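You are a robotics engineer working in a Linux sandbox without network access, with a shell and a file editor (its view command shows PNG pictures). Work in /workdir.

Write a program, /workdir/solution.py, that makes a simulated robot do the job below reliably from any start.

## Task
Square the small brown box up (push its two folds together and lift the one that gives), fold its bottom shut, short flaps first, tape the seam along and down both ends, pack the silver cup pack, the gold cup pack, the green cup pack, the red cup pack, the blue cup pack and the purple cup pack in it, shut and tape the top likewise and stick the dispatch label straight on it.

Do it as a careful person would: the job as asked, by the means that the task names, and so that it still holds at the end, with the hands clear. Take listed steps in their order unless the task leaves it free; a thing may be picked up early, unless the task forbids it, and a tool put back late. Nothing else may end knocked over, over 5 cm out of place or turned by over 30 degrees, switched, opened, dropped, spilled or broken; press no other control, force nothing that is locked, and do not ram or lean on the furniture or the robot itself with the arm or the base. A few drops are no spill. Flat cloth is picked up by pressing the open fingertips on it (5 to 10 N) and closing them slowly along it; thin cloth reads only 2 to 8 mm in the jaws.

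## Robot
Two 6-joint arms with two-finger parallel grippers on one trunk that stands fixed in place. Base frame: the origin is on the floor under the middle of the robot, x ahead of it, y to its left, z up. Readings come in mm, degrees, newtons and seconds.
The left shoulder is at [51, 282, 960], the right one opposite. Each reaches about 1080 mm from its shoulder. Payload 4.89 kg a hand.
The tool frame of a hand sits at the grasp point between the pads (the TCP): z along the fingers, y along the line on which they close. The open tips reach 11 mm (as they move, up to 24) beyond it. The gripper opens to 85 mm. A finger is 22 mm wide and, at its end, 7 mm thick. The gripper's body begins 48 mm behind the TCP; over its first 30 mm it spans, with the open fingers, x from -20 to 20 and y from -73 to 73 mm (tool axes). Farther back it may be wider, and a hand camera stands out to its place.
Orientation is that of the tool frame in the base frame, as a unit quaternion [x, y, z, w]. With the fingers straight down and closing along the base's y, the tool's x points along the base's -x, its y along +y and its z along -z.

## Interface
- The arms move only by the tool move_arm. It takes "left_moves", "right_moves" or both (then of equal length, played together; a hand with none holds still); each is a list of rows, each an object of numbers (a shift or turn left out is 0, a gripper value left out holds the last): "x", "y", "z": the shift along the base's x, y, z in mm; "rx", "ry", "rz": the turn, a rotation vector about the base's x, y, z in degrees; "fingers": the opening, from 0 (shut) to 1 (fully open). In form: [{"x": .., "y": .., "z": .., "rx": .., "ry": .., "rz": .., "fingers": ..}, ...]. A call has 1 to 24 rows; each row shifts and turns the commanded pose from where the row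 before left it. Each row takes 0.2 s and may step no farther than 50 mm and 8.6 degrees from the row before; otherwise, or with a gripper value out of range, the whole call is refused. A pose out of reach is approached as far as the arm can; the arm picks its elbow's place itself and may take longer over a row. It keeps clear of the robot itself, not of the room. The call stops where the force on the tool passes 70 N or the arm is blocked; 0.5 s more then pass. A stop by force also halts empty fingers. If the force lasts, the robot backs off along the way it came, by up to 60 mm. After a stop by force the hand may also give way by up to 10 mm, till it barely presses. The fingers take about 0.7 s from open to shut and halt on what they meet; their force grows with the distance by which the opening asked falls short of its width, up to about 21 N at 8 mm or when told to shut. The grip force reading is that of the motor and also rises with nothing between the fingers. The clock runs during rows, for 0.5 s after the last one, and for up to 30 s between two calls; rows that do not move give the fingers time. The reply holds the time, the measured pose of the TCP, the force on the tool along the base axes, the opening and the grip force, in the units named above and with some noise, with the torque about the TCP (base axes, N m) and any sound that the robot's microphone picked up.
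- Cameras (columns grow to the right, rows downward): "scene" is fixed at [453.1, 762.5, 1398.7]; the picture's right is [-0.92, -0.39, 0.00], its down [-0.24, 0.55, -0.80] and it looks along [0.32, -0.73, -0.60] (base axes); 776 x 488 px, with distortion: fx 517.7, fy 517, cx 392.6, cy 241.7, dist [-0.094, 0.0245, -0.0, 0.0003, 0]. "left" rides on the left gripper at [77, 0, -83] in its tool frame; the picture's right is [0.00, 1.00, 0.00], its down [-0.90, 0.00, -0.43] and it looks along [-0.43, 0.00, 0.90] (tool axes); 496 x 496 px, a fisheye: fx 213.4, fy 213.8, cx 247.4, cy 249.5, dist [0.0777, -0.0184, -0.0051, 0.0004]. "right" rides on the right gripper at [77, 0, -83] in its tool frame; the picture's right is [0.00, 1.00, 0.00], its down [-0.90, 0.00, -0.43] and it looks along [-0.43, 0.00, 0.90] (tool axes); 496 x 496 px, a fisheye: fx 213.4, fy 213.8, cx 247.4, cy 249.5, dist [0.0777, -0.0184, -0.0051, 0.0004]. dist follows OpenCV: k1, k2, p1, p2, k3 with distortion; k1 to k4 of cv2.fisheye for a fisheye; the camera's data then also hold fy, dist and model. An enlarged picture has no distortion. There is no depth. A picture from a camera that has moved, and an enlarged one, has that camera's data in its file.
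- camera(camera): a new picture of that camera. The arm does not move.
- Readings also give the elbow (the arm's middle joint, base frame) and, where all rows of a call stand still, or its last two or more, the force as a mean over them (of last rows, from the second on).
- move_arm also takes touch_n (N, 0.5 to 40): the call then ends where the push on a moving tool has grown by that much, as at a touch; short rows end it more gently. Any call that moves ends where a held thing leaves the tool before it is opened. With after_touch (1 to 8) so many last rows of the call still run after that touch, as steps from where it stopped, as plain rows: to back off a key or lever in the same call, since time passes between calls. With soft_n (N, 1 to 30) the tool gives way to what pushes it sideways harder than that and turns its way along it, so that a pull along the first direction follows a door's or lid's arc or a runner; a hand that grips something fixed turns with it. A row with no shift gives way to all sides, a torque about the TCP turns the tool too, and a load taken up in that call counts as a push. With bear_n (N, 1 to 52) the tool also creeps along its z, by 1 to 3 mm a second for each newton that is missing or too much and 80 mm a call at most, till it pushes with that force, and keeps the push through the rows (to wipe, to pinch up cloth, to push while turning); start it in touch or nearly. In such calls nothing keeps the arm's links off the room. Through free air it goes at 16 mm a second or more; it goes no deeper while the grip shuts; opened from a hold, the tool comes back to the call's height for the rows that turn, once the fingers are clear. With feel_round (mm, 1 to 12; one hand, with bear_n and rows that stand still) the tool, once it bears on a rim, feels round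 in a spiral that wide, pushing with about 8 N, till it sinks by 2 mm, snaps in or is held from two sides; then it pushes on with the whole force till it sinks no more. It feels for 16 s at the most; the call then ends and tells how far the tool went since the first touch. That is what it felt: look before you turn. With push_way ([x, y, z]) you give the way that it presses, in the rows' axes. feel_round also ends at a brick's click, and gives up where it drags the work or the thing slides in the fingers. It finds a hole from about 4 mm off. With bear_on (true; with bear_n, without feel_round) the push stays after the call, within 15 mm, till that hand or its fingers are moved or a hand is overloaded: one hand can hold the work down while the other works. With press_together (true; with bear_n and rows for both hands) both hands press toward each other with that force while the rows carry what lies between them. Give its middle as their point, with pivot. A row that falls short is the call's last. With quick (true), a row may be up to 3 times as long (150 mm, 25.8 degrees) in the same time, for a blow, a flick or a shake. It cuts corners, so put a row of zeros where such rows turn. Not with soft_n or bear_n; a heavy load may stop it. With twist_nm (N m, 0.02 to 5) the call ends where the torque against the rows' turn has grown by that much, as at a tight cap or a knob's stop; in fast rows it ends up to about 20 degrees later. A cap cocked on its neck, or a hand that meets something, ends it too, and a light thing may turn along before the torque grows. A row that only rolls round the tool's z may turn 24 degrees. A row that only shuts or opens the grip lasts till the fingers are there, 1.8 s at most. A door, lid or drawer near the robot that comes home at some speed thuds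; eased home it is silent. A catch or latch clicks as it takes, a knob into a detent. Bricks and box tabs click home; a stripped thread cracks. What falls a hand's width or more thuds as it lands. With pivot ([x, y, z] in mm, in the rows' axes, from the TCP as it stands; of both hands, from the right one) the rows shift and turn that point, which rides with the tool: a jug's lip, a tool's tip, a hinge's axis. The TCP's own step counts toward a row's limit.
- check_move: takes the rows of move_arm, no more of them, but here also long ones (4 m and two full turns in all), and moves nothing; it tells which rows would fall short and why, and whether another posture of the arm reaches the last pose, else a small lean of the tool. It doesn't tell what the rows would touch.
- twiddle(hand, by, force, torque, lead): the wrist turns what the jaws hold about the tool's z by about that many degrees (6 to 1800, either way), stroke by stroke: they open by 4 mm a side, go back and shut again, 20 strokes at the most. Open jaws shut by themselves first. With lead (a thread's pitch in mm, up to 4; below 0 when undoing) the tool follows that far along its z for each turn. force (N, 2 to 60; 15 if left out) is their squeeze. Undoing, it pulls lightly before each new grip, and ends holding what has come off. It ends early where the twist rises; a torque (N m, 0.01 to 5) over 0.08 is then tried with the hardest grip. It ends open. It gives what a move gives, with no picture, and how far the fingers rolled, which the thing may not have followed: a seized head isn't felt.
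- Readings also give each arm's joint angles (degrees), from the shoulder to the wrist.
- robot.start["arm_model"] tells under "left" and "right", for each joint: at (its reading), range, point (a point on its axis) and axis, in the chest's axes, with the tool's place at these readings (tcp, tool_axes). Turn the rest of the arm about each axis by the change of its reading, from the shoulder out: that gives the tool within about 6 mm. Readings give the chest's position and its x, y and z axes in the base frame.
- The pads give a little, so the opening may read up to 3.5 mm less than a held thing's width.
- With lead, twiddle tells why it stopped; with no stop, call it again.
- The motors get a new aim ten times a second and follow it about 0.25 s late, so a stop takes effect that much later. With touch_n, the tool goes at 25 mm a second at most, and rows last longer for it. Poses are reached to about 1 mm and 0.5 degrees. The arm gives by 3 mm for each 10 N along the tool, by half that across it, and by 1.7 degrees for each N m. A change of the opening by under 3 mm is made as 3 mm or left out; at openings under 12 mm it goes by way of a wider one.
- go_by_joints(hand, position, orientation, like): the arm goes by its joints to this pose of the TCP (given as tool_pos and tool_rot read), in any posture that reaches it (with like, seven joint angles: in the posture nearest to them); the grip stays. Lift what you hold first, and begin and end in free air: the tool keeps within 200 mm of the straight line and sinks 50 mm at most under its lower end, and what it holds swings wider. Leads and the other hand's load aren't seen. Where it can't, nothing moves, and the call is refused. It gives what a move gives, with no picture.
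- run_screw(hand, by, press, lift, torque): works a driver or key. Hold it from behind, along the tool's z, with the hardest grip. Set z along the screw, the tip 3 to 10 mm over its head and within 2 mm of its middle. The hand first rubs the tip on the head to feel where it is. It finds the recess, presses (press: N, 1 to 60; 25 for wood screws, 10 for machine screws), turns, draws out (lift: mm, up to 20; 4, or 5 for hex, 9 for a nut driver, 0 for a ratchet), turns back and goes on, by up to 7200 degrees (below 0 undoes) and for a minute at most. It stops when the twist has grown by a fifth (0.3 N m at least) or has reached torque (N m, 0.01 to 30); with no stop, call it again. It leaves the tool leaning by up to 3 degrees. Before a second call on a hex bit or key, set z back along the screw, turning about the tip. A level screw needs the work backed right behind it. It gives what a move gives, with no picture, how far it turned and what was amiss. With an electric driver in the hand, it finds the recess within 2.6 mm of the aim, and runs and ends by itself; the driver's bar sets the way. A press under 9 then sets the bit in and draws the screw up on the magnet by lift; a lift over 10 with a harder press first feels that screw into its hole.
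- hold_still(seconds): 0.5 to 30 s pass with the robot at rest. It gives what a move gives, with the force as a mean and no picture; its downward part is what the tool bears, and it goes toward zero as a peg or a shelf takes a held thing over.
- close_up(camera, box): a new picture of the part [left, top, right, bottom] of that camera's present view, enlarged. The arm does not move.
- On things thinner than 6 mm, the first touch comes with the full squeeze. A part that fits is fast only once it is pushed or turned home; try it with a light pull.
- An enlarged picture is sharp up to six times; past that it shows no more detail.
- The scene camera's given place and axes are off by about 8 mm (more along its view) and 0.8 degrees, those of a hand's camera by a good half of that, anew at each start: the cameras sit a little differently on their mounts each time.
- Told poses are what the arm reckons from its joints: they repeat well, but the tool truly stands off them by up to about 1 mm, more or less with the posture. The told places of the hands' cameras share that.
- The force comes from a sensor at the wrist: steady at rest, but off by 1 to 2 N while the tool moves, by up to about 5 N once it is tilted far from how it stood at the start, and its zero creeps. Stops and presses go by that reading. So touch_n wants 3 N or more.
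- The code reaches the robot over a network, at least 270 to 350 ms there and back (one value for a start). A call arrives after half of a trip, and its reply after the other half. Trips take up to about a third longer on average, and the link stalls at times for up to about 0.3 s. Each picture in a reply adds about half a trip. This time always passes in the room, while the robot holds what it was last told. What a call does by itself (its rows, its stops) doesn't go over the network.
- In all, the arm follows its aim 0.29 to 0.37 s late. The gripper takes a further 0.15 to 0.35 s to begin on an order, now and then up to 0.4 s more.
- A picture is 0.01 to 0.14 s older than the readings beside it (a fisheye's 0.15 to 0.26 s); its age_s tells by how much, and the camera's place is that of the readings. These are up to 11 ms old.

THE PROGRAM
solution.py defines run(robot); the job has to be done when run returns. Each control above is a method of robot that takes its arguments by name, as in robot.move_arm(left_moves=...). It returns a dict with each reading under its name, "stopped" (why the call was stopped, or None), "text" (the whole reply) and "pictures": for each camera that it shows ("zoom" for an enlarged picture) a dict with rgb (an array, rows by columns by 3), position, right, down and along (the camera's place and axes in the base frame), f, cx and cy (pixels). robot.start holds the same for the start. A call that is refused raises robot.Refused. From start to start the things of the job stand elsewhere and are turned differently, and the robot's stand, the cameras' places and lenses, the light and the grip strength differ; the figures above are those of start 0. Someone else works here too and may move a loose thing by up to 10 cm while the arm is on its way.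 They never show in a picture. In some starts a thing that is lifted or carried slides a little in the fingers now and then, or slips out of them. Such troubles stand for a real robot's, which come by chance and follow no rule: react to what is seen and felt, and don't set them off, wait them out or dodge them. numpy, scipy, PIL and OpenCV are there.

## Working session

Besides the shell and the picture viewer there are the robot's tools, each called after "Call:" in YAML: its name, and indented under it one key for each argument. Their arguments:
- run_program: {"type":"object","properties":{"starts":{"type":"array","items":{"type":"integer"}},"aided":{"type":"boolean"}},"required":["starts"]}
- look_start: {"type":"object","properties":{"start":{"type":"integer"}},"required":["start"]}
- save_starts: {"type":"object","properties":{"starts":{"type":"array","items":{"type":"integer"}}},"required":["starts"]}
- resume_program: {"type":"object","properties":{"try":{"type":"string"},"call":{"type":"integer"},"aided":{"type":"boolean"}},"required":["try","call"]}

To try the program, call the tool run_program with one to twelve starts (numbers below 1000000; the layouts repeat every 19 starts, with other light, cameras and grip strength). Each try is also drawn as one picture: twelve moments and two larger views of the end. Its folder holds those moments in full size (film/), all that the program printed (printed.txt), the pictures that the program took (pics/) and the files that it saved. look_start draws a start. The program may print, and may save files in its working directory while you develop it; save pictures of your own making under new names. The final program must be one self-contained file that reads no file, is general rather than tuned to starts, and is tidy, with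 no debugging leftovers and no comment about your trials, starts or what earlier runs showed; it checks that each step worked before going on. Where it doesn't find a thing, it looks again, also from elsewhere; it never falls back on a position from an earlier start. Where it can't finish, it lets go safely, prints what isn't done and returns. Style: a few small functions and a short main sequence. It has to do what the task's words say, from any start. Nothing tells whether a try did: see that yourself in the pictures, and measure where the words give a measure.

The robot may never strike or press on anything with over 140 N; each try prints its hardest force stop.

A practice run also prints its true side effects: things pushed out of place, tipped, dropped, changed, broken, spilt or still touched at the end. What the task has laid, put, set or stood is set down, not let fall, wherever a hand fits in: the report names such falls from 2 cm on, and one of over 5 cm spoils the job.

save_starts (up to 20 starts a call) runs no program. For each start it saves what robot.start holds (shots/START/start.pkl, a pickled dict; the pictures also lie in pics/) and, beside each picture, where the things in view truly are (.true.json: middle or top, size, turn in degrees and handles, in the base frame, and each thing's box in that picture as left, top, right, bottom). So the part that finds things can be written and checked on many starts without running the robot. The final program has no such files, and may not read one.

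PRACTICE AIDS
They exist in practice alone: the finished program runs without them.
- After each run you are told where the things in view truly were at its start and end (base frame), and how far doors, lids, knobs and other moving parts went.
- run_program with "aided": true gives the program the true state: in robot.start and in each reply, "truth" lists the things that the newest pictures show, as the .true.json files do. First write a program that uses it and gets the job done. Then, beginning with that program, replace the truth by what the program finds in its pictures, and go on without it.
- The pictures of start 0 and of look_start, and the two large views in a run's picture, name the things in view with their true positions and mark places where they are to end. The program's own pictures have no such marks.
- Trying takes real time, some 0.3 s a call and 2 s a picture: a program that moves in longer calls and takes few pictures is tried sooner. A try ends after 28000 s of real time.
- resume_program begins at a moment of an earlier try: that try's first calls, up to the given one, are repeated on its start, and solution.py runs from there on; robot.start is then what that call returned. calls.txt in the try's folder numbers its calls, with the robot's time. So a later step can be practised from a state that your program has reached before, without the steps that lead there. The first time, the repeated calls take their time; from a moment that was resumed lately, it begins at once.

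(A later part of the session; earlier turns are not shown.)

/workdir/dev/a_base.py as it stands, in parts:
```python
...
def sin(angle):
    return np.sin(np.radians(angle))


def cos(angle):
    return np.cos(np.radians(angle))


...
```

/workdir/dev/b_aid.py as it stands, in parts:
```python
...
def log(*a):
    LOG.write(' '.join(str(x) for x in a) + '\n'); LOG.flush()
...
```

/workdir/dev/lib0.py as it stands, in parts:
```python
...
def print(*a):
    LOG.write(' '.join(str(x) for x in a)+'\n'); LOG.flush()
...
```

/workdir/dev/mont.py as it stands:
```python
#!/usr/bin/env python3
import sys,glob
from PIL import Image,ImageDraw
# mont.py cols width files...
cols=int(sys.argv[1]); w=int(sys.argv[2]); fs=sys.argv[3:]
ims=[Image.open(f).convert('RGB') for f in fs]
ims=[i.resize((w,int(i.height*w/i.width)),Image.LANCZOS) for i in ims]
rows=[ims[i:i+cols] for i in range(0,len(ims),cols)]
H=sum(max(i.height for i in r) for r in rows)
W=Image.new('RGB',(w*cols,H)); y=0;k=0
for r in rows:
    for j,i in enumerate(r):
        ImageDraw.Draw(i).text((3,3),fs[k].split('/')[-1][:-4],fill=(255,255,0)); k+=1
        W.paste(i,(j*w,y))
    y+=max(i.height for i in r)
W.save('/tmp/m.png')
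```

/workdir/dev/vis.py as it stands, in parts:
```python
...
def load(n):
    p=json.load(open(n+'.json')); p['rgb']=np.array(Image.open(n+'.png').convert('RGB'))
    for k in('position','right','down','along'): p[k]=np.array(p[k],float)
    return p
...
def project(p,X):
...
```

```bash
cd /workdir/dev; cat m14.py; echo ------; cat m13.py; echo -----; cat vis.py; echo ----; cat mock.py; echo; cat lay.py; cat mk.sh; cat py
```

```text
def run(robot):
    arms = Arms(Tap(robot))
    T = {t['name']: t for t in robot.start.get('truth', []) or []}
    def shot(name, *hs):
        for h in hs:
            r = robot.camera(camera=h); savepic(r['pictures'][h], name + '_' + h[0])
            T.update({t['name']: t for t in r.get('truth', []) or []})
            json.dump(r.get('truth', []), open(name + '_' + h[0] + '.true.json', 'w'))
    mid = vec(750, 200, TABLE)
    arms.move(left=[facing(vec(690, 560, 1040), vec(790, 570, TABLE), 180)], right=[facing(vec(620, 20, 1020), mid, 210)])
    shot('s0', *HANDS)
    arms.move(right=[facing(vec(660, -20, 1020), mid, 120)]); shot('s1', 'right')
    arms.move(right=[facing(vec(620, 60, 1020), mid, 210), facing(vec(640, 80, 1020), mid, 300)]); shot('s2', 'right')
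    arms.move(left=[facing(vec(680, 260, 1030), mid, 180)], right=[facing(vec(700, -160, 1030), vec(760, -150, TABLE), 200)])
    shot('s3', *HANDS)
    arms.move(left=[facing(vec(740, 300, 1030), mid, 90)], right=[facing(vec(820, -170, 1020), vec(900, -150, TABLE), 180)])
    shot('s4', *HANDS)
    arms.move(left=[facing(vec(730, 260, 1030), mid, 180), facing(vec(760, 220, 1030), mid, 270)], right=[facing(vec(740, -200, 1030), vec(790, -150, TABLE), 270)])
    shot('s5', *HANDS)
    if 'red tape gun' in T:
        g = T['red tape gun']; gun = Place(*g['handles'][0], g['yaw'])
        arms.move(left=[HOME['left'], raised(gun_hand(gun.origin, gun.R, opening=1.0), 110)]); shot('g0', 'left')
        arms.move(left=[raised(gun_hand(gun.origin, gun.R, opening=1.0), 55)]); shot('g1', 'left')
        for i, c in enumerate(('silver', 'blue', 'red')):
            p = T[c + ' cup pack']['centre']
            lean = 10 + max(0, np.hypot(p[0] - 60, p[1] + 420) - 850) / 5
            arms.move(right=[(vec(p[0], p[1], 880), hand(200, 200, lean), 0.9)]); shot('c%d' % i, 'right')
        arms.move(right=[(vec(p[0], p[1], 835), hand(200, 200, lean), 0.9)]); shot('c3', 'right')
        p = vec(*T['dispatch label']['centre'])
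        arms.move(right=[raised(arms.aim['right'], 100), facing(p + vec(-110, 0, 130), p, 180)]); shot('l0', 'right')
    json.dump(T, open('truth.json', 'w'))
------

def pinch(point, yaw, pitch, opening, side=1):
    R = axes(heading(yaw) * cos(pitch) - UP * sin(pitch), side * heading(yaw + 90))
    return tip_at(point, R, opening)

def zoom(arms, name, cam='left', box=(170, 170, 330, 330)):
    r = arms.robot.close_up(camera=cam, box=list(box)); savepic(r['pictures']['zoom'], name)
    T = {t['name']: t for t in r.get('truth', []) or []}
    t = T.get('dispatch label', {}); log('   ', name, t.get('centre'), t.get('yaw'), t.get('tilt'), t.get('size'))

def run(robot):
    arms = Arms(Tap(robot))
    box = Place(704.5, 146, 844.6 + CARD, 36)
    N = 40
    def hold(u, h, pitch, opening=0):
        return pinch(box.at(u, N, h), box.yaw, pitch, opening, -1)
    def dab(u, h, opening=0.6):
        return tip_at(box.at(u, N, h), box.hand(0), opening)
    arms.aim['right'] = hold(-40, 13, 36)
    arms.move(left=[shifted(dab(40, 110), 90 * box.n), dab(40, 60), dab(40, 8)])
    arms.move(left=[dab(40, -5)], step=3); note(arms, 'press')
    arms.move(left=[dab(40, 6), dab(14, 6), dab(14, -5)], step=6); note(arms, 'press')
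    zoom(arms, 'l0', 'left', (150, 150, 350, 350))
    arms.move(right=[hold(-36, 19, 36)], step=3)
    arms.grip(0.18, 'right'); note(arms, 'open')
    zoom(arms, 'l1', 'scene', (330, 150, 600, 350))
    arms.move(right=[hold(-50, 22, 36, 0.18)], step=3); note(arms, 'pull')
    zoom(arms, 'l2', 'right', (150, 200, 350, 400))
    arms.move(right=[hold(-75, 28, 36, 0.18)], step=4); note(arms, 'pull')
    zoom(arms, 'l3', 'right', (150, 200, 350, 400))
    arms.move(right=[hold(-150, 60, 30, 0.18)], step=20); note(arms, 'pull')
    zoom(arms, 'l4', 'right', (150, 200, 350, 400))
    for u in (-8, -28, -48):
        arms.move(left=[raised(arms.aim['left'], 15), dab(u, 10), dab(u, -5)], step=6); note(arms, 'press', ['left'])
    arms.home('left', 'right')
    arms.move(left=[eye_pose(box.at(0, 260, 70), box.at(-10, N, 0), UP)])
    zoom(arms, 'l5', box=(170, 170, 330, 330))
    arms.home('left')
    snap(arms, 'z', 'left', 'right', 'scene', keys=['label'])
MOCK_START = {'left': eye_pose(vec(552, 356, 958), vec(680, 180, 858), UP)[:2], 'right': pinch(vec(648, 155, 861), 36, 36, 0, -1)[:2]}
-----
import numpy as np,json,cv2
from PIL import Image
def load(n):
    p=json.load(open(n+'.json')); p['rgb']=np.array(Image.open(n+'.png').convert('RGB'))
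    for k in('position','right','down','along'): p[k]=np.array(p[k],float)
    return p
def axes(p): return np.array([p['right'],p['down'],p['along']])
def project(p,X):
    X=np.asarray(X,float); c=(X-p['position'])@axes(p).T
    m=p.get('model'); r=np.hypot(c[...,0],c[...,1])+1e-9
    if m=='fisheye':
        t=np.arctan2(r,c[...,2]); k=p['dist']; s=t*(1+k[0]*t**2+k[1]*t**4+k[2]*t**6+k[3]*t**8)/r
    elif m=='radial':
        q=(r/c[...,2])**2; k=p['dist']; s=(1+k[0]*q+k[1]*q*q)/c[...,2]
    else: s=1/c[...,2]
    return np.stack([p['cx']+p['f']*s*c[...,0],p['cy']+p.get('fy',p['f'])*s*c[...,1]],-1)
def ray(p,uv):
    uv=np.asarray(uv,float); x=(uv[...,0]-p['cx'])/p['f']; y=(uv[...,1]-p['cy'])/p.get('fy',p['f']); m=p.get('model'); r=np.hypot(x,y)+1e-9
    if m=='fisheye':
        k=p['dist']; t=r.copy()
        for _ in range(12): t=r/(1+k[0]*t**2+k[1]*t**4+k[2]*t**6+k[3]*t**8)
        d=np.stack([x/r*np.sin(t),y/r*np.sin(t),np.cos(t)],-1)
    else:
        s=np.ones_like(r)
        if m=='radial':
            k=p['dist']
            for _ in range(12): q=(r*s)**2; s=1/(1+k[0]*q+k[1]*q*q)
        d=np.stack([x*s,y*s,np.ones_like(x)],-1)
    return d@axes(p)
def onz(p,uv,z):
    d=ray(p,uv); return p['position']+d*((z-p['position'][2])/d[...,2])[...,None]
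def tri(obs):
    Aa=np.zeros((3,3));b=np.zeros(3)
    for p,uv in obs:
        d=ray(p,uv); d/=np.linalg.norm(d); Mm=np.eye(3)-np.outer(d,d); Aa+=Mm; b+=Mm@p['position']
    return np.linalg.solve(Aa,b)
def ortho(p,x0,x1,y0,y1,z,s=2,grid=50):
    """top view, up=+x, left=+y"""
    xs=np.arange(x1,x0,-1/s); ys=np.arange(y1,y0,-1/s)
    X=np.stack([*np.meshgrid(xs,ys,indexing='ij'),np.full((len(xs),len(ys)),z)],-1)
    uv=project(p,X).astype(np.float32); im=cv2.remap(p['rgb'],uv[...,0],uv[...,1],cv2.INTER_CUBIC)
    if grid:
        o=im.copy()
        for x in range(int(np.ceil(x0/grid))*grid,int(x1),grid): r=int((x1-x)*s); cv2.line(o,(0,r),(9999,r),(255,255,255)); cv2.putText(im,str(x),(0,r),0,.4,(255,255,0))
        for y in range(int(np.ceil(y0/grid))*grid,int(y1),grid): c=int((y1-y)*s); cv2.line(o,(c,0),(c,9999),(255,255,255)); cv2.putText(im,str(y),(c,12),0,.4,(255,255,0))
        im=cv2.addWeighted(im,.8,o,.2,0)
    return im
----
import numpy as np,sys,pickle,re
from scipy.spatial.transform import Rotation as Rot
from kin import ARM
def caps(h,q,width=85):
    p,R,P,Ax=ARM[h].fk(q); z=R[:,2]; W=p-242*z; n=P[4]-P[3]; n/=np.linalg.norm(n)
    hw=50+width*0.14
    return {'upper':(P[1],P[2]+131*n,60),'elbow':(P[2]+160*n,P[2],62),'fore':(P[2],P[3],45),'w1':(P[3]-15*n,P[4],45),
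      'w2':(P[4]-(W-P[4])*0.15,W,45),'w3':(W-15*z,p-118*z,42),'palm':(p-72*z-R[:,1]*(hw-10),p-72*z+R[:,1]*(hw-10),22),
      'f1':(p-50*z+R[:,1]*(hw-8),p+10*z+R[:,1]*(width/2+3),11),'f2':(p-50*z-R[:,1]*(hw-8),p+10*z-R[:,1]*(width/2+3),11),
      'cam':(p+R@[40,0,-115],p+R@[84,0,-98],22)}
def segd(a,b,c,d):
    t=np.linspace(0,1,14)[:,None]; X=a+(b-a)*t; v=d-c; s=np.clip((X-c)@v/(v@v),0,1)[:,None]
    return np.linalg.norm(X-c-s*v,axis=1).min()
def boxd(a,b,lo,hi):
    X=a+(b-a)*np.linspace(0,1,10)[:,None]; return np.linalg.norm(np.maximum(0,np.maximum(lo-X,X-hi)),axis=1).min()
def clear(qs,ws,obst):
    C={h:caps(h,qs[h],ws[h]) for h in qs}; out=[]
    for n,(a,b,r) in C['left'].items():
        for m,(c,d,s) in C['right'].items(): out.append((segd(a,b,c,d)-r-s,'L%s/R%s'%(n,m)))
    for h in C:
        for n,(a,b,r) in C[h].items():
            if n in('w3','palm','cam','f1','f2'):
                for m in('fore','upper'): c,d,s=C[h][m]; out.append((segd(a,b,c,d)-r-s,'%s%s/%s'%(h[0].upper(),n,m)))
            if n in('f1','f2'): continue
            for m,(lo,hi) in obst.items(): out.append((boxd(a,b,np.array(lo),np.array(hi))-r,'%s%s/%s'%(h[0].upper(),n,m)))
    return sorted(out)
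OBST={'table':([575,-340,700],[1250,800,740]),'cups':([590,-300,740],[950,-30,808])}
class Refused(Exception): pass
class Mock:
    Refused=Refused
    def __init__(s,q=None):
        s.q=q or {'left':np.array([3.6,14.7,85.1,99.9,90,3.6]),'right':np.array([-2.5,1,95.9,97,89.9,-2.5])}
        s.cmd={h:ARM[h].fk(s.q[h])[:2] for h in s.q}; s.w={h:85. for h in s.q}; s.t=0; s.n=0; s.obst=dict(OBST)
        s.start=s.read(); s.start['arm_model']=pickle.load(open('/workdir/shots/0/start.pkl','rb'))['arm_model']
    def read(s):
        r={'stopped':None,'text':'','time_s':s.t,'pictures':{}}
        for h in s.q:
            p,R=ARM[h].fk(s.q[h])[:2]; r[h+'_tool_pos']=p.round(1).tolist(); r[h+'_tool_rot']=Rot.from_matrix(R).as_quat().tolist()
            r[h+'_contact_force']=[0,0,0]; r[h+'_ft_torque']=[0,0,0]; r[h+'_gripper_width']=s.w[h]; r[h+'_grip_force']=0; r[h+'_joint angles']=np.insert(s.q[h],2,0).tolist()
        return r
    def move_arm(s,left_moves=None,right_moves=None,**kw):
        s.n+=1; rows={h:m for h,m in(('left',left_moves),('right',right_moves)) if m}; worst=(1e9,''); err={h:0 for h in rows}; step=dict(err); s5={h:1 for h in rows}; q3={h:[999,0] for h in rows}
        N=len(next(iter(rows.values())))
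        for i in range(N):
            for h in rows:
                r=rows[h][i]; p,R=s.cmd[h]; g=lambda *k:np.array([r.get(a,0) for a in k],float)
                s.cmd[h]=(p+g('x','y','z'),Rot.from_rotvec(g('rx','ry','rz'),degrees=True).as_matrix()@R)
                if 'fingers' in r: s.w[h]=85*r['fingers']
                q,e=ARM[h].ik(*s.cmd[h],s.q[h]); err[h]=max(err[h],e); step[h]=max(step[h],np.abs(q-s.q[h]).max()); s.q[h]=q; q3[h]=[min(q3[h][0],q[2]),max(q3[h][1],q[2])]; s5[h]=min(s5[h],abs(np.sin(np.radians(q[4]))))
            if i%2==0 or i==N-1: worst=min(worst,clear(s.q,s.w,s.obst)[0])
        s.t+=0.2*N+0.9
        print(s.n,*['%s p%s q%s step%.0f s5=%.2f e%.0f..%.0f%s'%(h[0],s.cmd[h][0].round().astype(int),s.q[h].round().astype(int),step[h],s5[h],*q3[h],' SHORT %.0f'%err[h] if err[h]>1 else '') for h in rows],'clear %.0f %s'%worst)
        return s.read()
    def hold_still(s,seconds): return s.read()
    def camera(s,camera): return {'pictures':{camera:{'rgb':np.zeros((4,4,3),np.uint8)}},'stopped':None}
    def close_up(s,camera,box): return {'pictures':{'zoom':{'rgb':np.zeros((4,4,3),np.uint8)}},'stopped':None}
def from_text(L,R): return {'left':np.array(L,float),'right':np.array(R,float)}
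if __name__=='__main__':
    import os; os.makedirs('/tmp/mock',exist_ok=True); os.chdir('/tmp/mock')
    g={}; exec(open('/workdir/solution.py').read(),g); m=Mock()
    if 'MOCK_START' in g:
        for h,(p,R) in g['MOCK_START'].items(): m.q[h]=ARM[h].ik(np.array(p,float),R,m.q[h],200)[0]
        m=Mock(m.q)
    g['run'](m)

import json,glob,numpy as np
def truth(s):
    T={}
    for f in sorted(glob.glob(f'/workdir/shots/{s}/pics/*.true.json')):
        for t in json.load(open(f))['things']: T[t['name']]=t
    return T
if __name__=='__main__':
  names=set()
  for s in range(19):
    T=truth(s); names|=set(T)
    b=T['small brown box inside']; g=T.get('red tape gun',{}); l=T.get('dispatch label',{})
    cups=sorted([t['centre'][:2] for n,t in T.items() if 'cup pack' in n and 'centre' in t],key=lambda p:-p[1])
    f=lambda v:'(%d,%d)'%tuple(v[:2])
    y=np.radians(b['yaw']); c=np.array(b['top'][:2])+44.5*np.array([-np.sin(y),np.cos(y)])
    print(s,'box',f(c),int(b['yaw']),'gun',g and (f(g['handles'][0]),int(g['yaw'])),'lab',l and (f(l['centre']),int(l['yaw'])),'cups',' '.join(f(p) for p in cups))
#!/bin/bash
cd /workdir/dev; cat "$@" > /workdir/solution.py
#!/bin/bash
PYTHONPATH=/workdir/dev:$PYTHONPATH exec python3 "$@"
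```

```bash
cd /workdir; ls runs | tail -30; ls runs/036_start38; cat runs/036_start38/truth.json | head -c 3500; ls shots/0 shots/0/pics
```

```text
014_start20
015_start20
016_start20
017_start20
018_start20
019_start20
020_start20
021_start20
022_start20
023_start20
024_start20
025_start20
026_start20
027_start20
028_start20
029_start20
030_start20
031_start20
032_start20
033_start20
034_start20
035_start20
036_start38
036_start40
036_start42
036_start46
036_start48
036_start50
036_start51
036_start53
c0_r.json
c0_r.png
c0_r.true.json
c1_r.json
c1_r.png
c1_r.true.json
c2_r.json
c2_r.png
c2_r.true.json
c3_r.json
c3_r.png
c3_r.true.json
calls.txt
film
film.png
g0_l.json
g0_l.png
g0_l.true.json
g1_l.json
g1_l.png
g1_l.true.json
l0_r.json
l0_r.png
l0_r.true.json
log.txt
pics
printed.txt
s0_l.json
s0_l.png
s0_l.true.json
s0_r.json
s0_r.png
s0_r.true.json
s1_r.json
s1_r.png
s1_r.true.json
s2_r.json
s2_r.png
s2_r.true.json
s3_l.json
s3_l.png
s3_l.true.json
s3_r.json
s3_r.png
s3_r.true.json
s4_l.json
s4_l.png
s4_l.true.json
s4_r.json
s4_r.png
s4_r.true.json
s5_l.json
s5_l.png
s5_l.true.json
s5_r.json
s5_r.png
s5_r.true.json
solution.py
truth.json
{"small brown box": {"name": "small brown box", "centre": [687.0, 269.0, 742.0], "size": [260.0, 101.0, 4.0], "yaw": -75.0, "tilt": 0, "foot_top_z": [740.0, 743.0]}, "silver cup pack": {"name": "silver cup pack", "centre": [686.0, -85.0, 774.0], "size": [52.0, 52.0, 68.0], "yaw": 174.0, "tilt": 0, "foot_top_z": [740.0, 808.0]}, "small brown box inside": {"name": "small brown box inside", "top": [644.0, 258.0, 833.0], "size": [248.0, 168.0], "yaw": -75.0}, "gold cup pack": {"name": "gold cup pack", "centre": [975.0, -240.0, 774.0], "size": [52.0, 52.0, 68.0], "yaw": 172.0, "tilt": 0, "foot_top_z": [740.0, 808.0]}, "green cup pack":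 {"name": "green cup pack", "centre": [842.0, -99.0, 774.0], "size": [52.0, 52.0, 68.0], "yaw": -93.0, "tilt": 0, "foot_top_z": [740.0, 808.0]}, "red cup pack": {"name": "red cup pack", "centre": [664.0, -228.0, 774.0], "size": [52.0, 52.0, 68.0], "yaw": -95.0, "tilt": 0, "foot_top_z": [740.0, 808.0]}, "blue cup pack": {"name": "blue cup pack", "centre": [749.0, -203.0, 774.0], "size": [52.0, 52.0, 68.0], "yaw": -81.0, "tilt": 0, "foot_top_z": [740.0, 808.0]}, "purple cup pack": {"name": "purple cup pack", "centre": [829.0, -188.0, 774.0], "size": [52.0, 52.0, 68.0], "yaw": -62.0, "tilt": 0, "foot_top_z": [740.0, 808.0]}, "dispatch label": {"name": "dispatch label", "centre": [962.0, -104.0, 815.0], "size": [91.0, 114.0, 0.0], "yaw": -86.0, "tilt": 0, "foot_top_z": [814.0, 816.0]}, "small brown box front bottom flap": {"name": "small brown box front bottom flap", "centre": [594.0, 245.0, 742.0], "handles": [[547.0, 276.0, 742.0]], "moves": "turns", "axis": [-0.26, 0.97, 0.0], "pivot": [638.0, 256.0, 742.0], "now": 0.0, "shut_open": [90.0, 0.0]}, "small brown box left bottom flap": {"name": "small brown box left bottom flap", "centre": [588.0, 284.0, 749.0], "handles": [[559.0, 247.0, 750.0]], "moves": "turns", "axis": [0.26, -0.97, 0.03], "pivot": [632.0, 296.0, 749.0], "now": 0.0, "shut_open": [90.0, 0.0]}, "small brown box back bottom flap": {"name": "small brown box back bottom flap", "centre": [640.0, 71.0, 752.0], "handles": [[615.0, 20.0, 752.0]], "moves": "turns", "axis": [0.26, -0.97, 0.0], "pivot": [684.0, 82.0, 752.0], "now": 0.0, "shut_open": [90.0, 0.0]}, "small brown box left wall": {"name": "small brown box left wall", "centre": [677.0, 308.0, 749.0], "moves": "turns", "axis": [-0.97, -0.26, 0.0], "pivot": [700.0, 221.0, 750.0], "now": 2.0, "shut_open": [90.0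, 0.0]}, "small brown box back wall": {"name": "small brown box back wall", "centre": [733.0, 95.0, 752.0], "moves": "turns", "axis": [-0.97, -0.26, 0.0], "pivot": [767.0, -30.0, 750.0], "now": 178.0, "shut_open": [90.0, 0.0]}, "small brown box left top flap": {"name": "small brown box left top flap", "centre": [767.0, 332.0, 749.0], "handles": [[803.0, 341.0, 749.0]], "moves": "turns", "axis": [-0.26, 0.97, -0.03], "pivot": [722.0, 320.0, 749.0], "now": 0.0, "shut_open": [90.0, 0.0]}, "small brown box front top flap": {"name": "small brown box front top flap", "centre": [781.0, 294.0, 742.0], "handles": [[817.0, 303.0, 742.0]], "moves": "turns", "axis": [0.26, -0.97, 0.0], "pivot": [736.0, 282.0, 742.0], "now": 0.0, "shut_open": [90.0, 0.0]}, "red tape gun": {"name": "red tape gun", "centre": [799.0, 570.0, 769.0], "size": [307.0, 125.0, 58.0], "yaw": -31.0, "tilt": 0, "foot_top_z": [740.0, 798.0], "handles": [[710.0, 603.0, 769.0]]}, "small brown box back top flap": {"name": "small brown box back top flap", "centre": [826.0, 120.0, 752.0], "shots/0:
pics
start.pkl

shots/0/pics:
000_left.json
000_left.png
000_left.true.json
000_right.json
000_right.png
000_right.true.json
000_scene.json
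000_scene.png
000_scene.true.json
```

```bash
cd /workdir/runs/036_start38; ../../dev/py ../../dev/mont.py 4 490 s0_l.png s0_r.png s1_r.png s2_r.png s3_l.png s4_l.png s5_l.png s3_r.png s4_r.png s5_r.png g0_l.png g1_l.png c0_r.png c2_r.png c3_r.png l0_r.png; ../../dev/py ../../dev/lay.py
```

```text
0 box (686,269) -75 gun {} lab ('(962,-104)', -86) cups (686,-85) (842,-99) (829,-188) (749,-203) (664,-228) (975,-240)
1 box (764,290) -90 gun {} lab ('(940,-130)', -90) cups (734,-74) (830,-95) (615,-101) (652,-217) (813,-228) (910,-250)
2 box (693,361) -85 gun {} lab ('(971,-72)', -70) cups (624,-11) (708,-19) (827,-28) (721,-110) (811,-124) (611,-173)
3 box (764,290) -90 gun {} lab ('(940,-130)', -90) cups (612,-75) (824,-76) (745,-95) (777,-171) (670,-216) (913,-230)
4 box (762,316) -95 gun {} lab ('(1044,-36)', -115) cups (676,-17) (902,-61) (778,-77) (680,-104) (873,-148) (709,-189)
5 box (751,251) -90 gun {} lab ('(1008,-129)', -85) cups (844,-101) (703,-103) (675,-177) (838,-208) (740,-262) (838,-293)
6 box (764,290) -90 gun {} lab ('(940,-130)', -90) cups (854,-76) (679,-92) (745,-95) (738,-208) (607,-210) (872,-250)
7 box (764,290) -90 gun {} lab ('(940,-130)', -90) cups (865,-61) (747,-85) (660,-95) (744,-206) (624,-207) (825,-215)
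8 box (799,281) -105 gun {} lab ('(992,-115)', -65) cups (717,-67) (822,-76) (641,-173) (780,-174) (883,-223) (763,-253)
9 box (771,324) -97 gun {} lab ('(1019,-60)', -81) cups (704,-60) (907,-69) (789,-72) (815,-154) (895,-155) (712,-161)
10 box (810,243) -106 gun {} lab ('(1019,-190)', -77) cups (671,-139) (897,-177) (769,-183) (803,-262) (674,-264) (906,-275)
11 box (728,223) -85 gun {} lab ('(1004,-177)', -69) cups (700,-181) (794,-181) (876,-214) (695,-271) (787,-273) (886,-288)
12 box (761,245) -68 gun {} lab ('(1037,-180)', -62) cups (864,-121) (761,-145) (670,-156) (778,-228) (691,-241) (888,-278)
13 box (810,254) -101 gun {} lab ('(993,-183)', -79) cups (945,-40) (787,-117) (647,-120) (773,-232) (679,-233) (882,-278)
14 box (760,327) -94 gun {} lab ('(961,-125)', -66) cups (780,-52) (853,-52) (669,-92) (715,-174) (633,-219) (892,-247)
15 box (754,262) -93 gun {} lab ('(1061,-137)', -87) cups (721,-80) (683,-179) (901,-189) (791,-225) (946,-273) (701,-282)
16 box (738,287) -73 gun {} lab ('(950,-127)', -82) cups (743,-66) (639,-84) (837,-112) (715,-165) (830,-206) (977,-238)
17 box (769,214) -96 gun {} lab ('(945,-146)', -88) cups (650,-120) (743,-124) (838,-190) (737,-233) (644,-245) (824,-280)
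18 box (764,340) -90 gun {} lab ('(940,-80)', -90) cups (847,-21) (610,-33) (745,-45) (767,-121) (840,-152) (684,-158)
```

View /tmp/m.png

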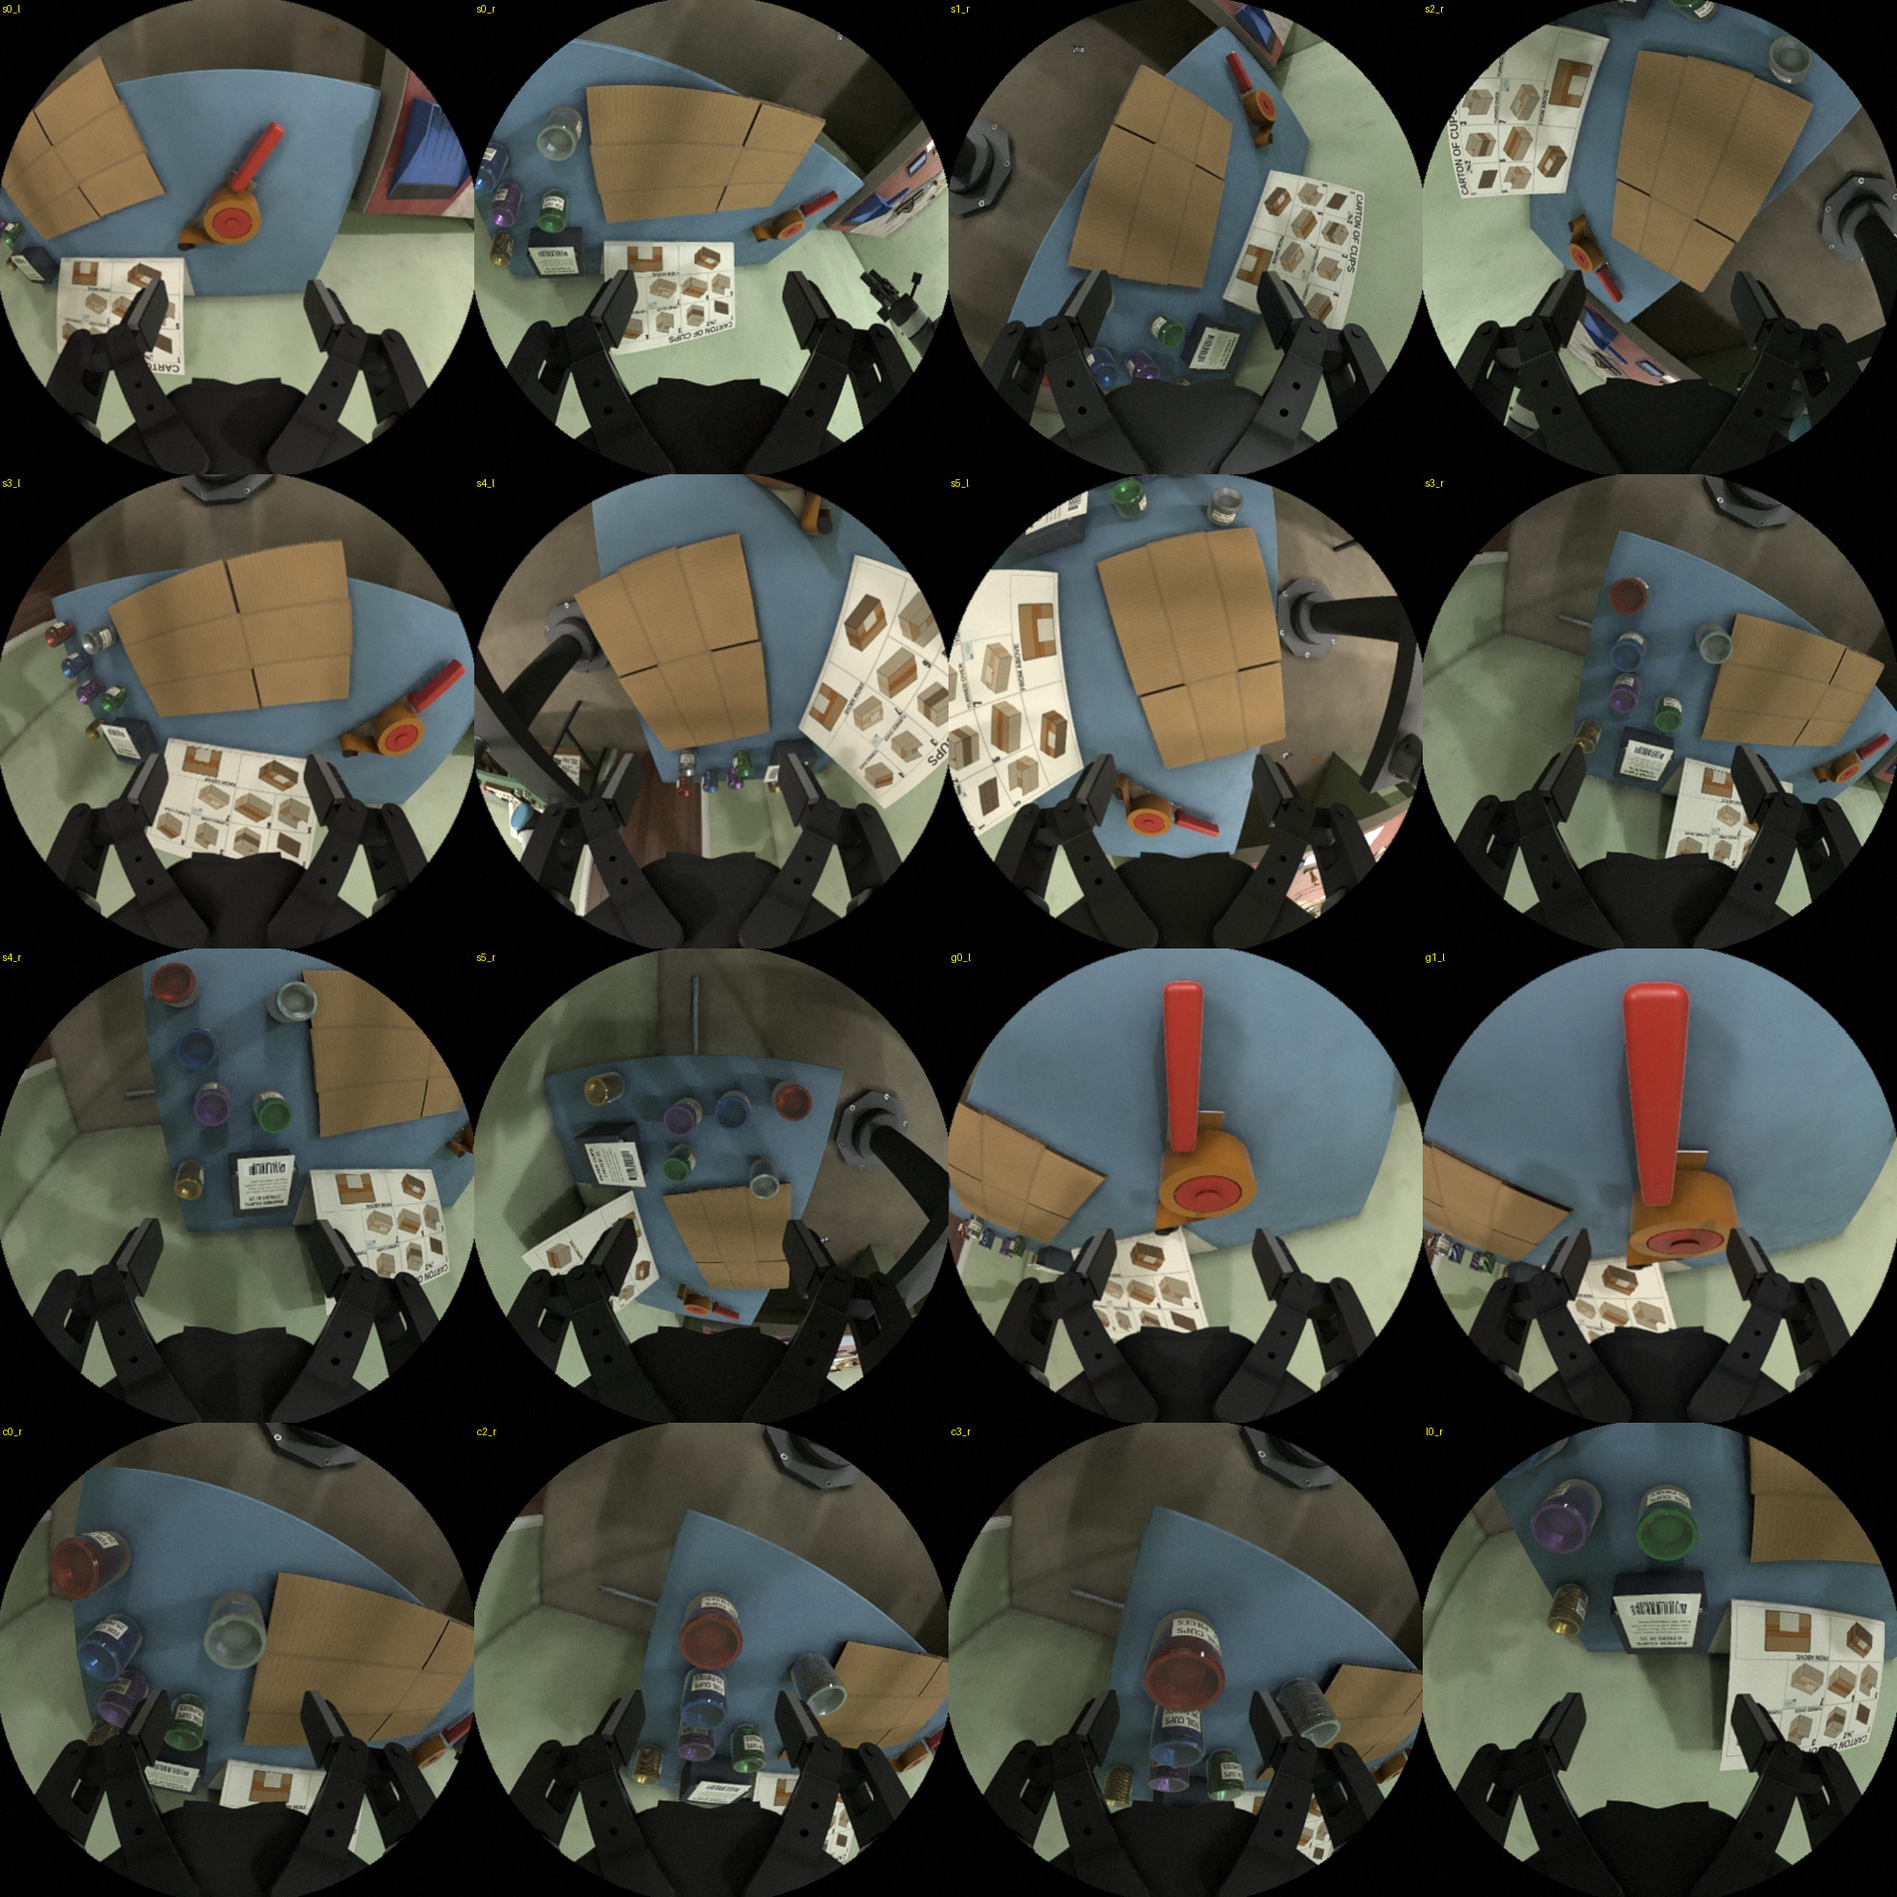

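```bash
cd /workdir/runs; f=""; for s in 40 42 46 48 50 51 53; do f="$f 036_start$s/s3_l.png 036_start$s/s4_r.png 036_start$s/c1_r.png  036_start$s/l0_r.png"; done; ls $f >/dev/null; ../dev/py ../dev/mont.py 7 280 $(for k in s3_l s4_r c1_r l0_r; do for s in 40 42 46 48 50 51 53; do echo 036_start$s/$k.png; done; done)
```

```text
(no output)
```

View /tmp/m.png

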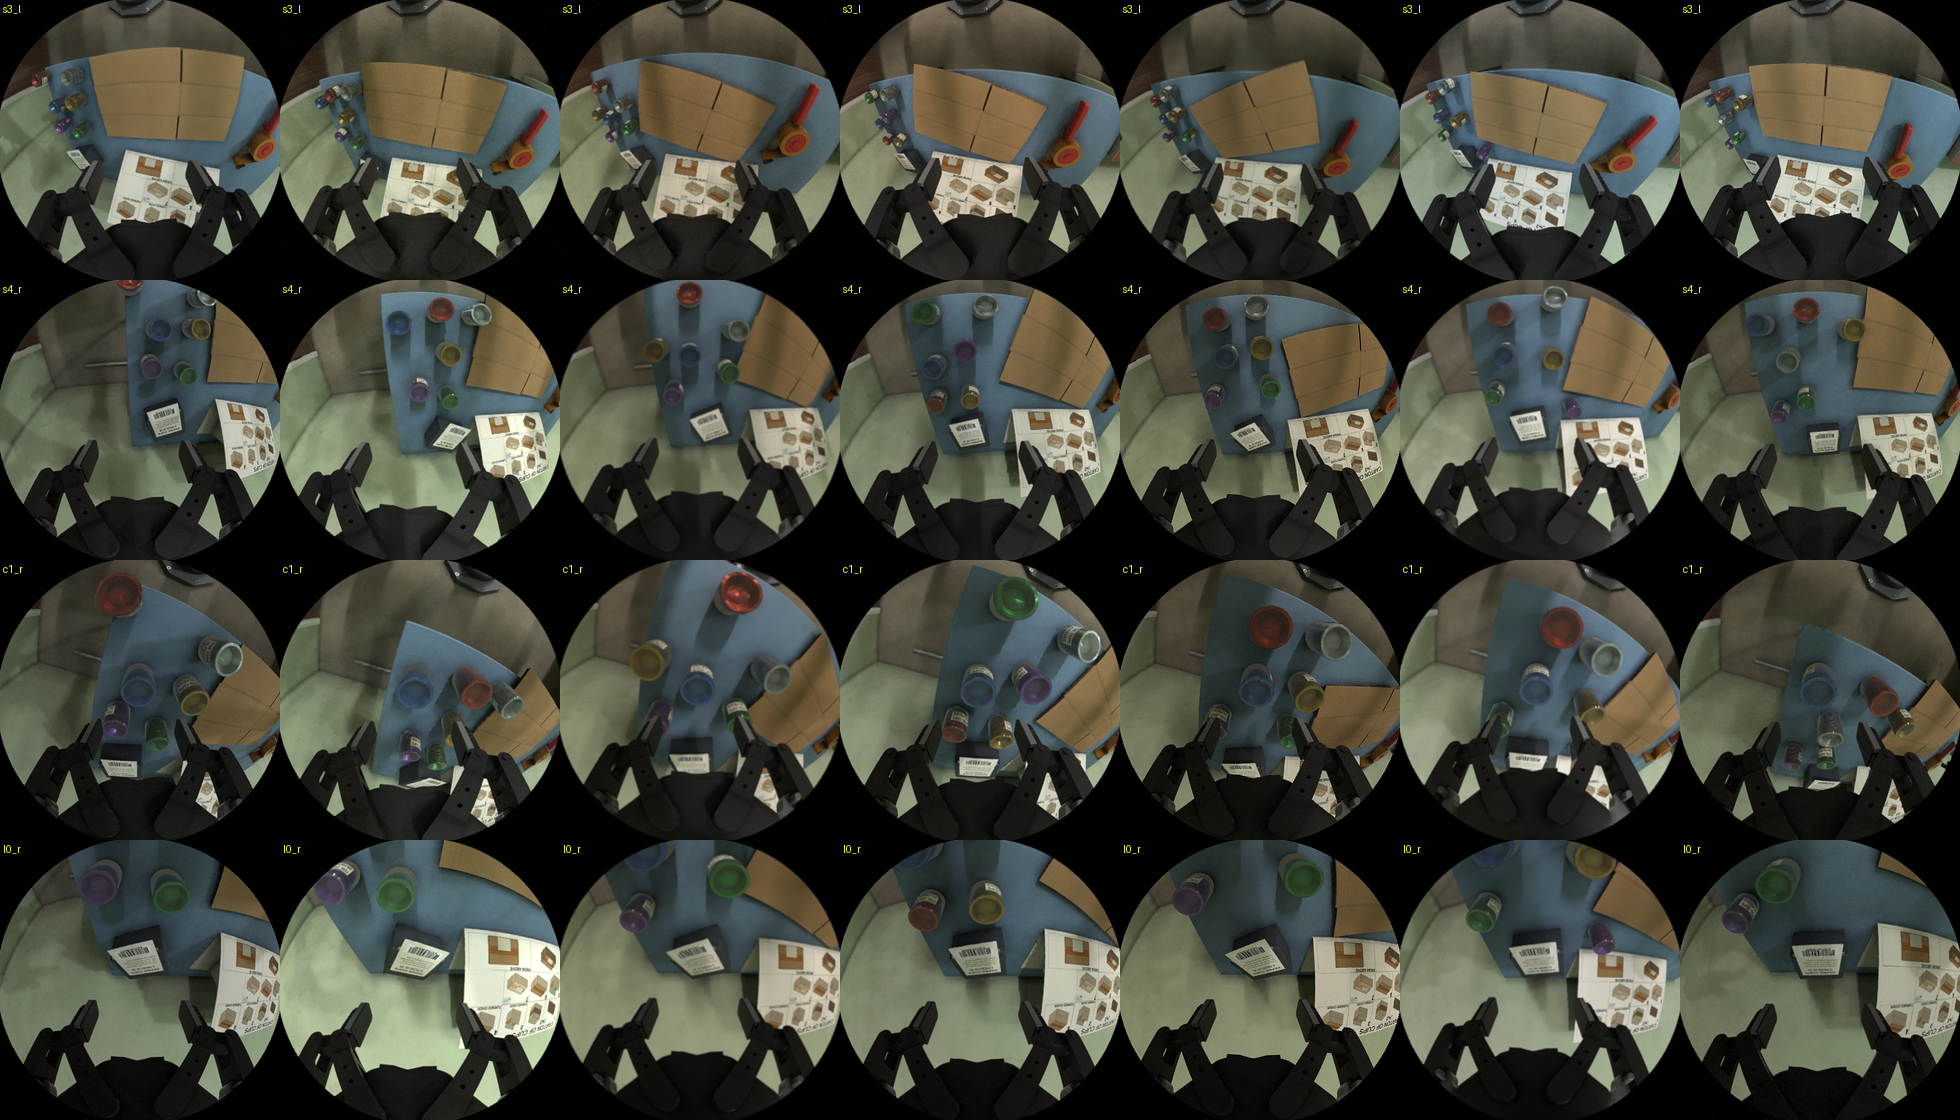

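```bash
cd /workdir/dev; cat > col.py <<'EOF'
import numpy as np,json,glob,cv2
from vis import *
import matplotlib; matplotlib.use('Agg'); import matplotlib.pyplot as plt
S=(38,40,42,46,48,50,51,53)
def samp(p,X):
    uv=project(p,X); ok=(np.hypot(uv[:,0]-248,uv[:,1]-248)<235)&(uv[:,1]<280)
    uv=uv[ok].round().astype(int); im=cv2.GaussianBlur(p['rgb'].astype(np.float32),(0,0),1)
    return im[uv[:,1],uv[:,0]]
rng=np.random.default_rng(0)
D={}
for s in S:
    d=f'/workdir/runs/036_start{s}/'; T=json.load(open(d+'truth.json'))
    for n in ('s0_l','s0_r','s1_r','s2_r','s3_l','s4_l','s5_l','s3_r','s4_r','s5_r','g0_l','c0_r','c1_r','c2_r','l0_r'):
        p=load(d+n)
        b=T['small brown box']; y=np.radians(b['yaw']+180); u=np.array([np.cos(y),np.sin(y),0]); v=np.array([-u[1],u[0],0]); c=np.array(b['centre'])-90*u; c[2]=750
        D.setdefault('box',[]).append(samp(p,c+rng.uniform(-170,200,(60,1))*u+rng.uniform(-120,120,(60,1))*v))
        g=T['red tape gun']; y=np.radians(g['yaw']); u=np.array([np.cos(y),np.sin(y),0]); v=np.array([-u[1],u[0],0]); c=np.array(g['handles'][0])+[0,0,16]
        if n in('s0_l','g0_l'):
            D.setdefault('handle',[]).append(samp(p,c+rng.uniform(-50,50,(60,1))*u+rng.uniform(-4,4,(60,1))*v))
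            a=rng.uniform(0,7,(60,1)); D.setdefault('roll',[]).append(samp(p,c+[0,0,9]+(129+47*np.cos(a))*u+(25+47*np.sin(a))*v))
            D.setdefault('table',[]).append(samp(p,c-[0,0,45]+rng.uniform(-20,100,(60,1))*u+rng.uniform(90,130,(60,1))*v))
        if n in('s3_r','s4_r','s5_r','c0_r','c1_r','c2_r'):
            C=[]
            for k in 'silver gold green red blue purple'.split():
                c=np.array(T[k+' cup pack']['centre'])+[0,0,34]; C.append(c)
                if np.hypot(*(p['position']-c)[:2])>0.8*(p['position'][2]-808): continue
                a=rng.uniform(0,7,(30,1)); r=22*np.sqrt(rng.uniform(0,1,(30,1)))
                D.setdefault(k,[]).append(samp(p,c+r*np.c_[np.cos(a),np.sin(a),0*a]))
            X=np.c_[rng.uniform(650,880,300),rng.uniform(-280,-100,300),np.full(300,740)]
            ok=np.ones(300,bool)
            for c in C:
                for z in(0,20,40,68):
                    Y=X+(p['position']-X)*z/(p['position'][2]-740); ok&=np.hypot(*(Y-c)[:,:2].T)>34
            D.setdefault('table',[]).append(samp(p,X[ok]))
        if n=='s3_l':
            im=cv2.GaussianBlur(p['rgb'].astype(np.float32),(0,0),1)
            D.setdefault('floor',[]).append(im[35:50:3,150:350:4].reshape(-1,3)); D.setdefault('wall',[]).append(im[310:340:3,50:90:3].reshape(-1,3)); D.setdefault('grip',[]).append(im[420:470:4,200:300:4].reshape(-1,3))
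fig,ax=plt.subplots(1,2,figsize=(18,9))
col=dict(box='tan',handle='magenta',roll='orange',table='cyan',silver='grey',gold='gold',green='g',red='r',blue='b',purple='purple',floor='k',wall='lime',grip='navy')
for k,v in D.items():
    v=np.log(np.concatenate(v)+8); a=v[:,0]-v[:,1]; b=v[:,2]-v[:,1]
    ax[0].plot(a,b,'.',ms=2,color=col[k],label=k); ax[1].plot(a-b,v.mean(1),'.',ms=2,color=col[k])
    print(k,len(a),np.percentile(a,[5,50,95]).round(2),np.percentile(b,[5,50,95]).round(2),np.percentile(v.mean(1),[5,50,95]).round(2))
ax[0].legend(markerscale=8); ax[0].grid(); ax[1].grid(); plt.tight_layout(); plt.savefig('/tmp/m.png',dpi=90)
EOF
./py col.py
```

```text
Traceback (most recent call last):
  File "/workdir/dev/col.py", line 3, in <module>
    import matplotlib; matplotlib.use('Agg'); import matplotlib.pyplot as plt
    ^^^^^^^^^^^^^^^^^
ModuleNotFoundError: No module named 'matplotlib'
```

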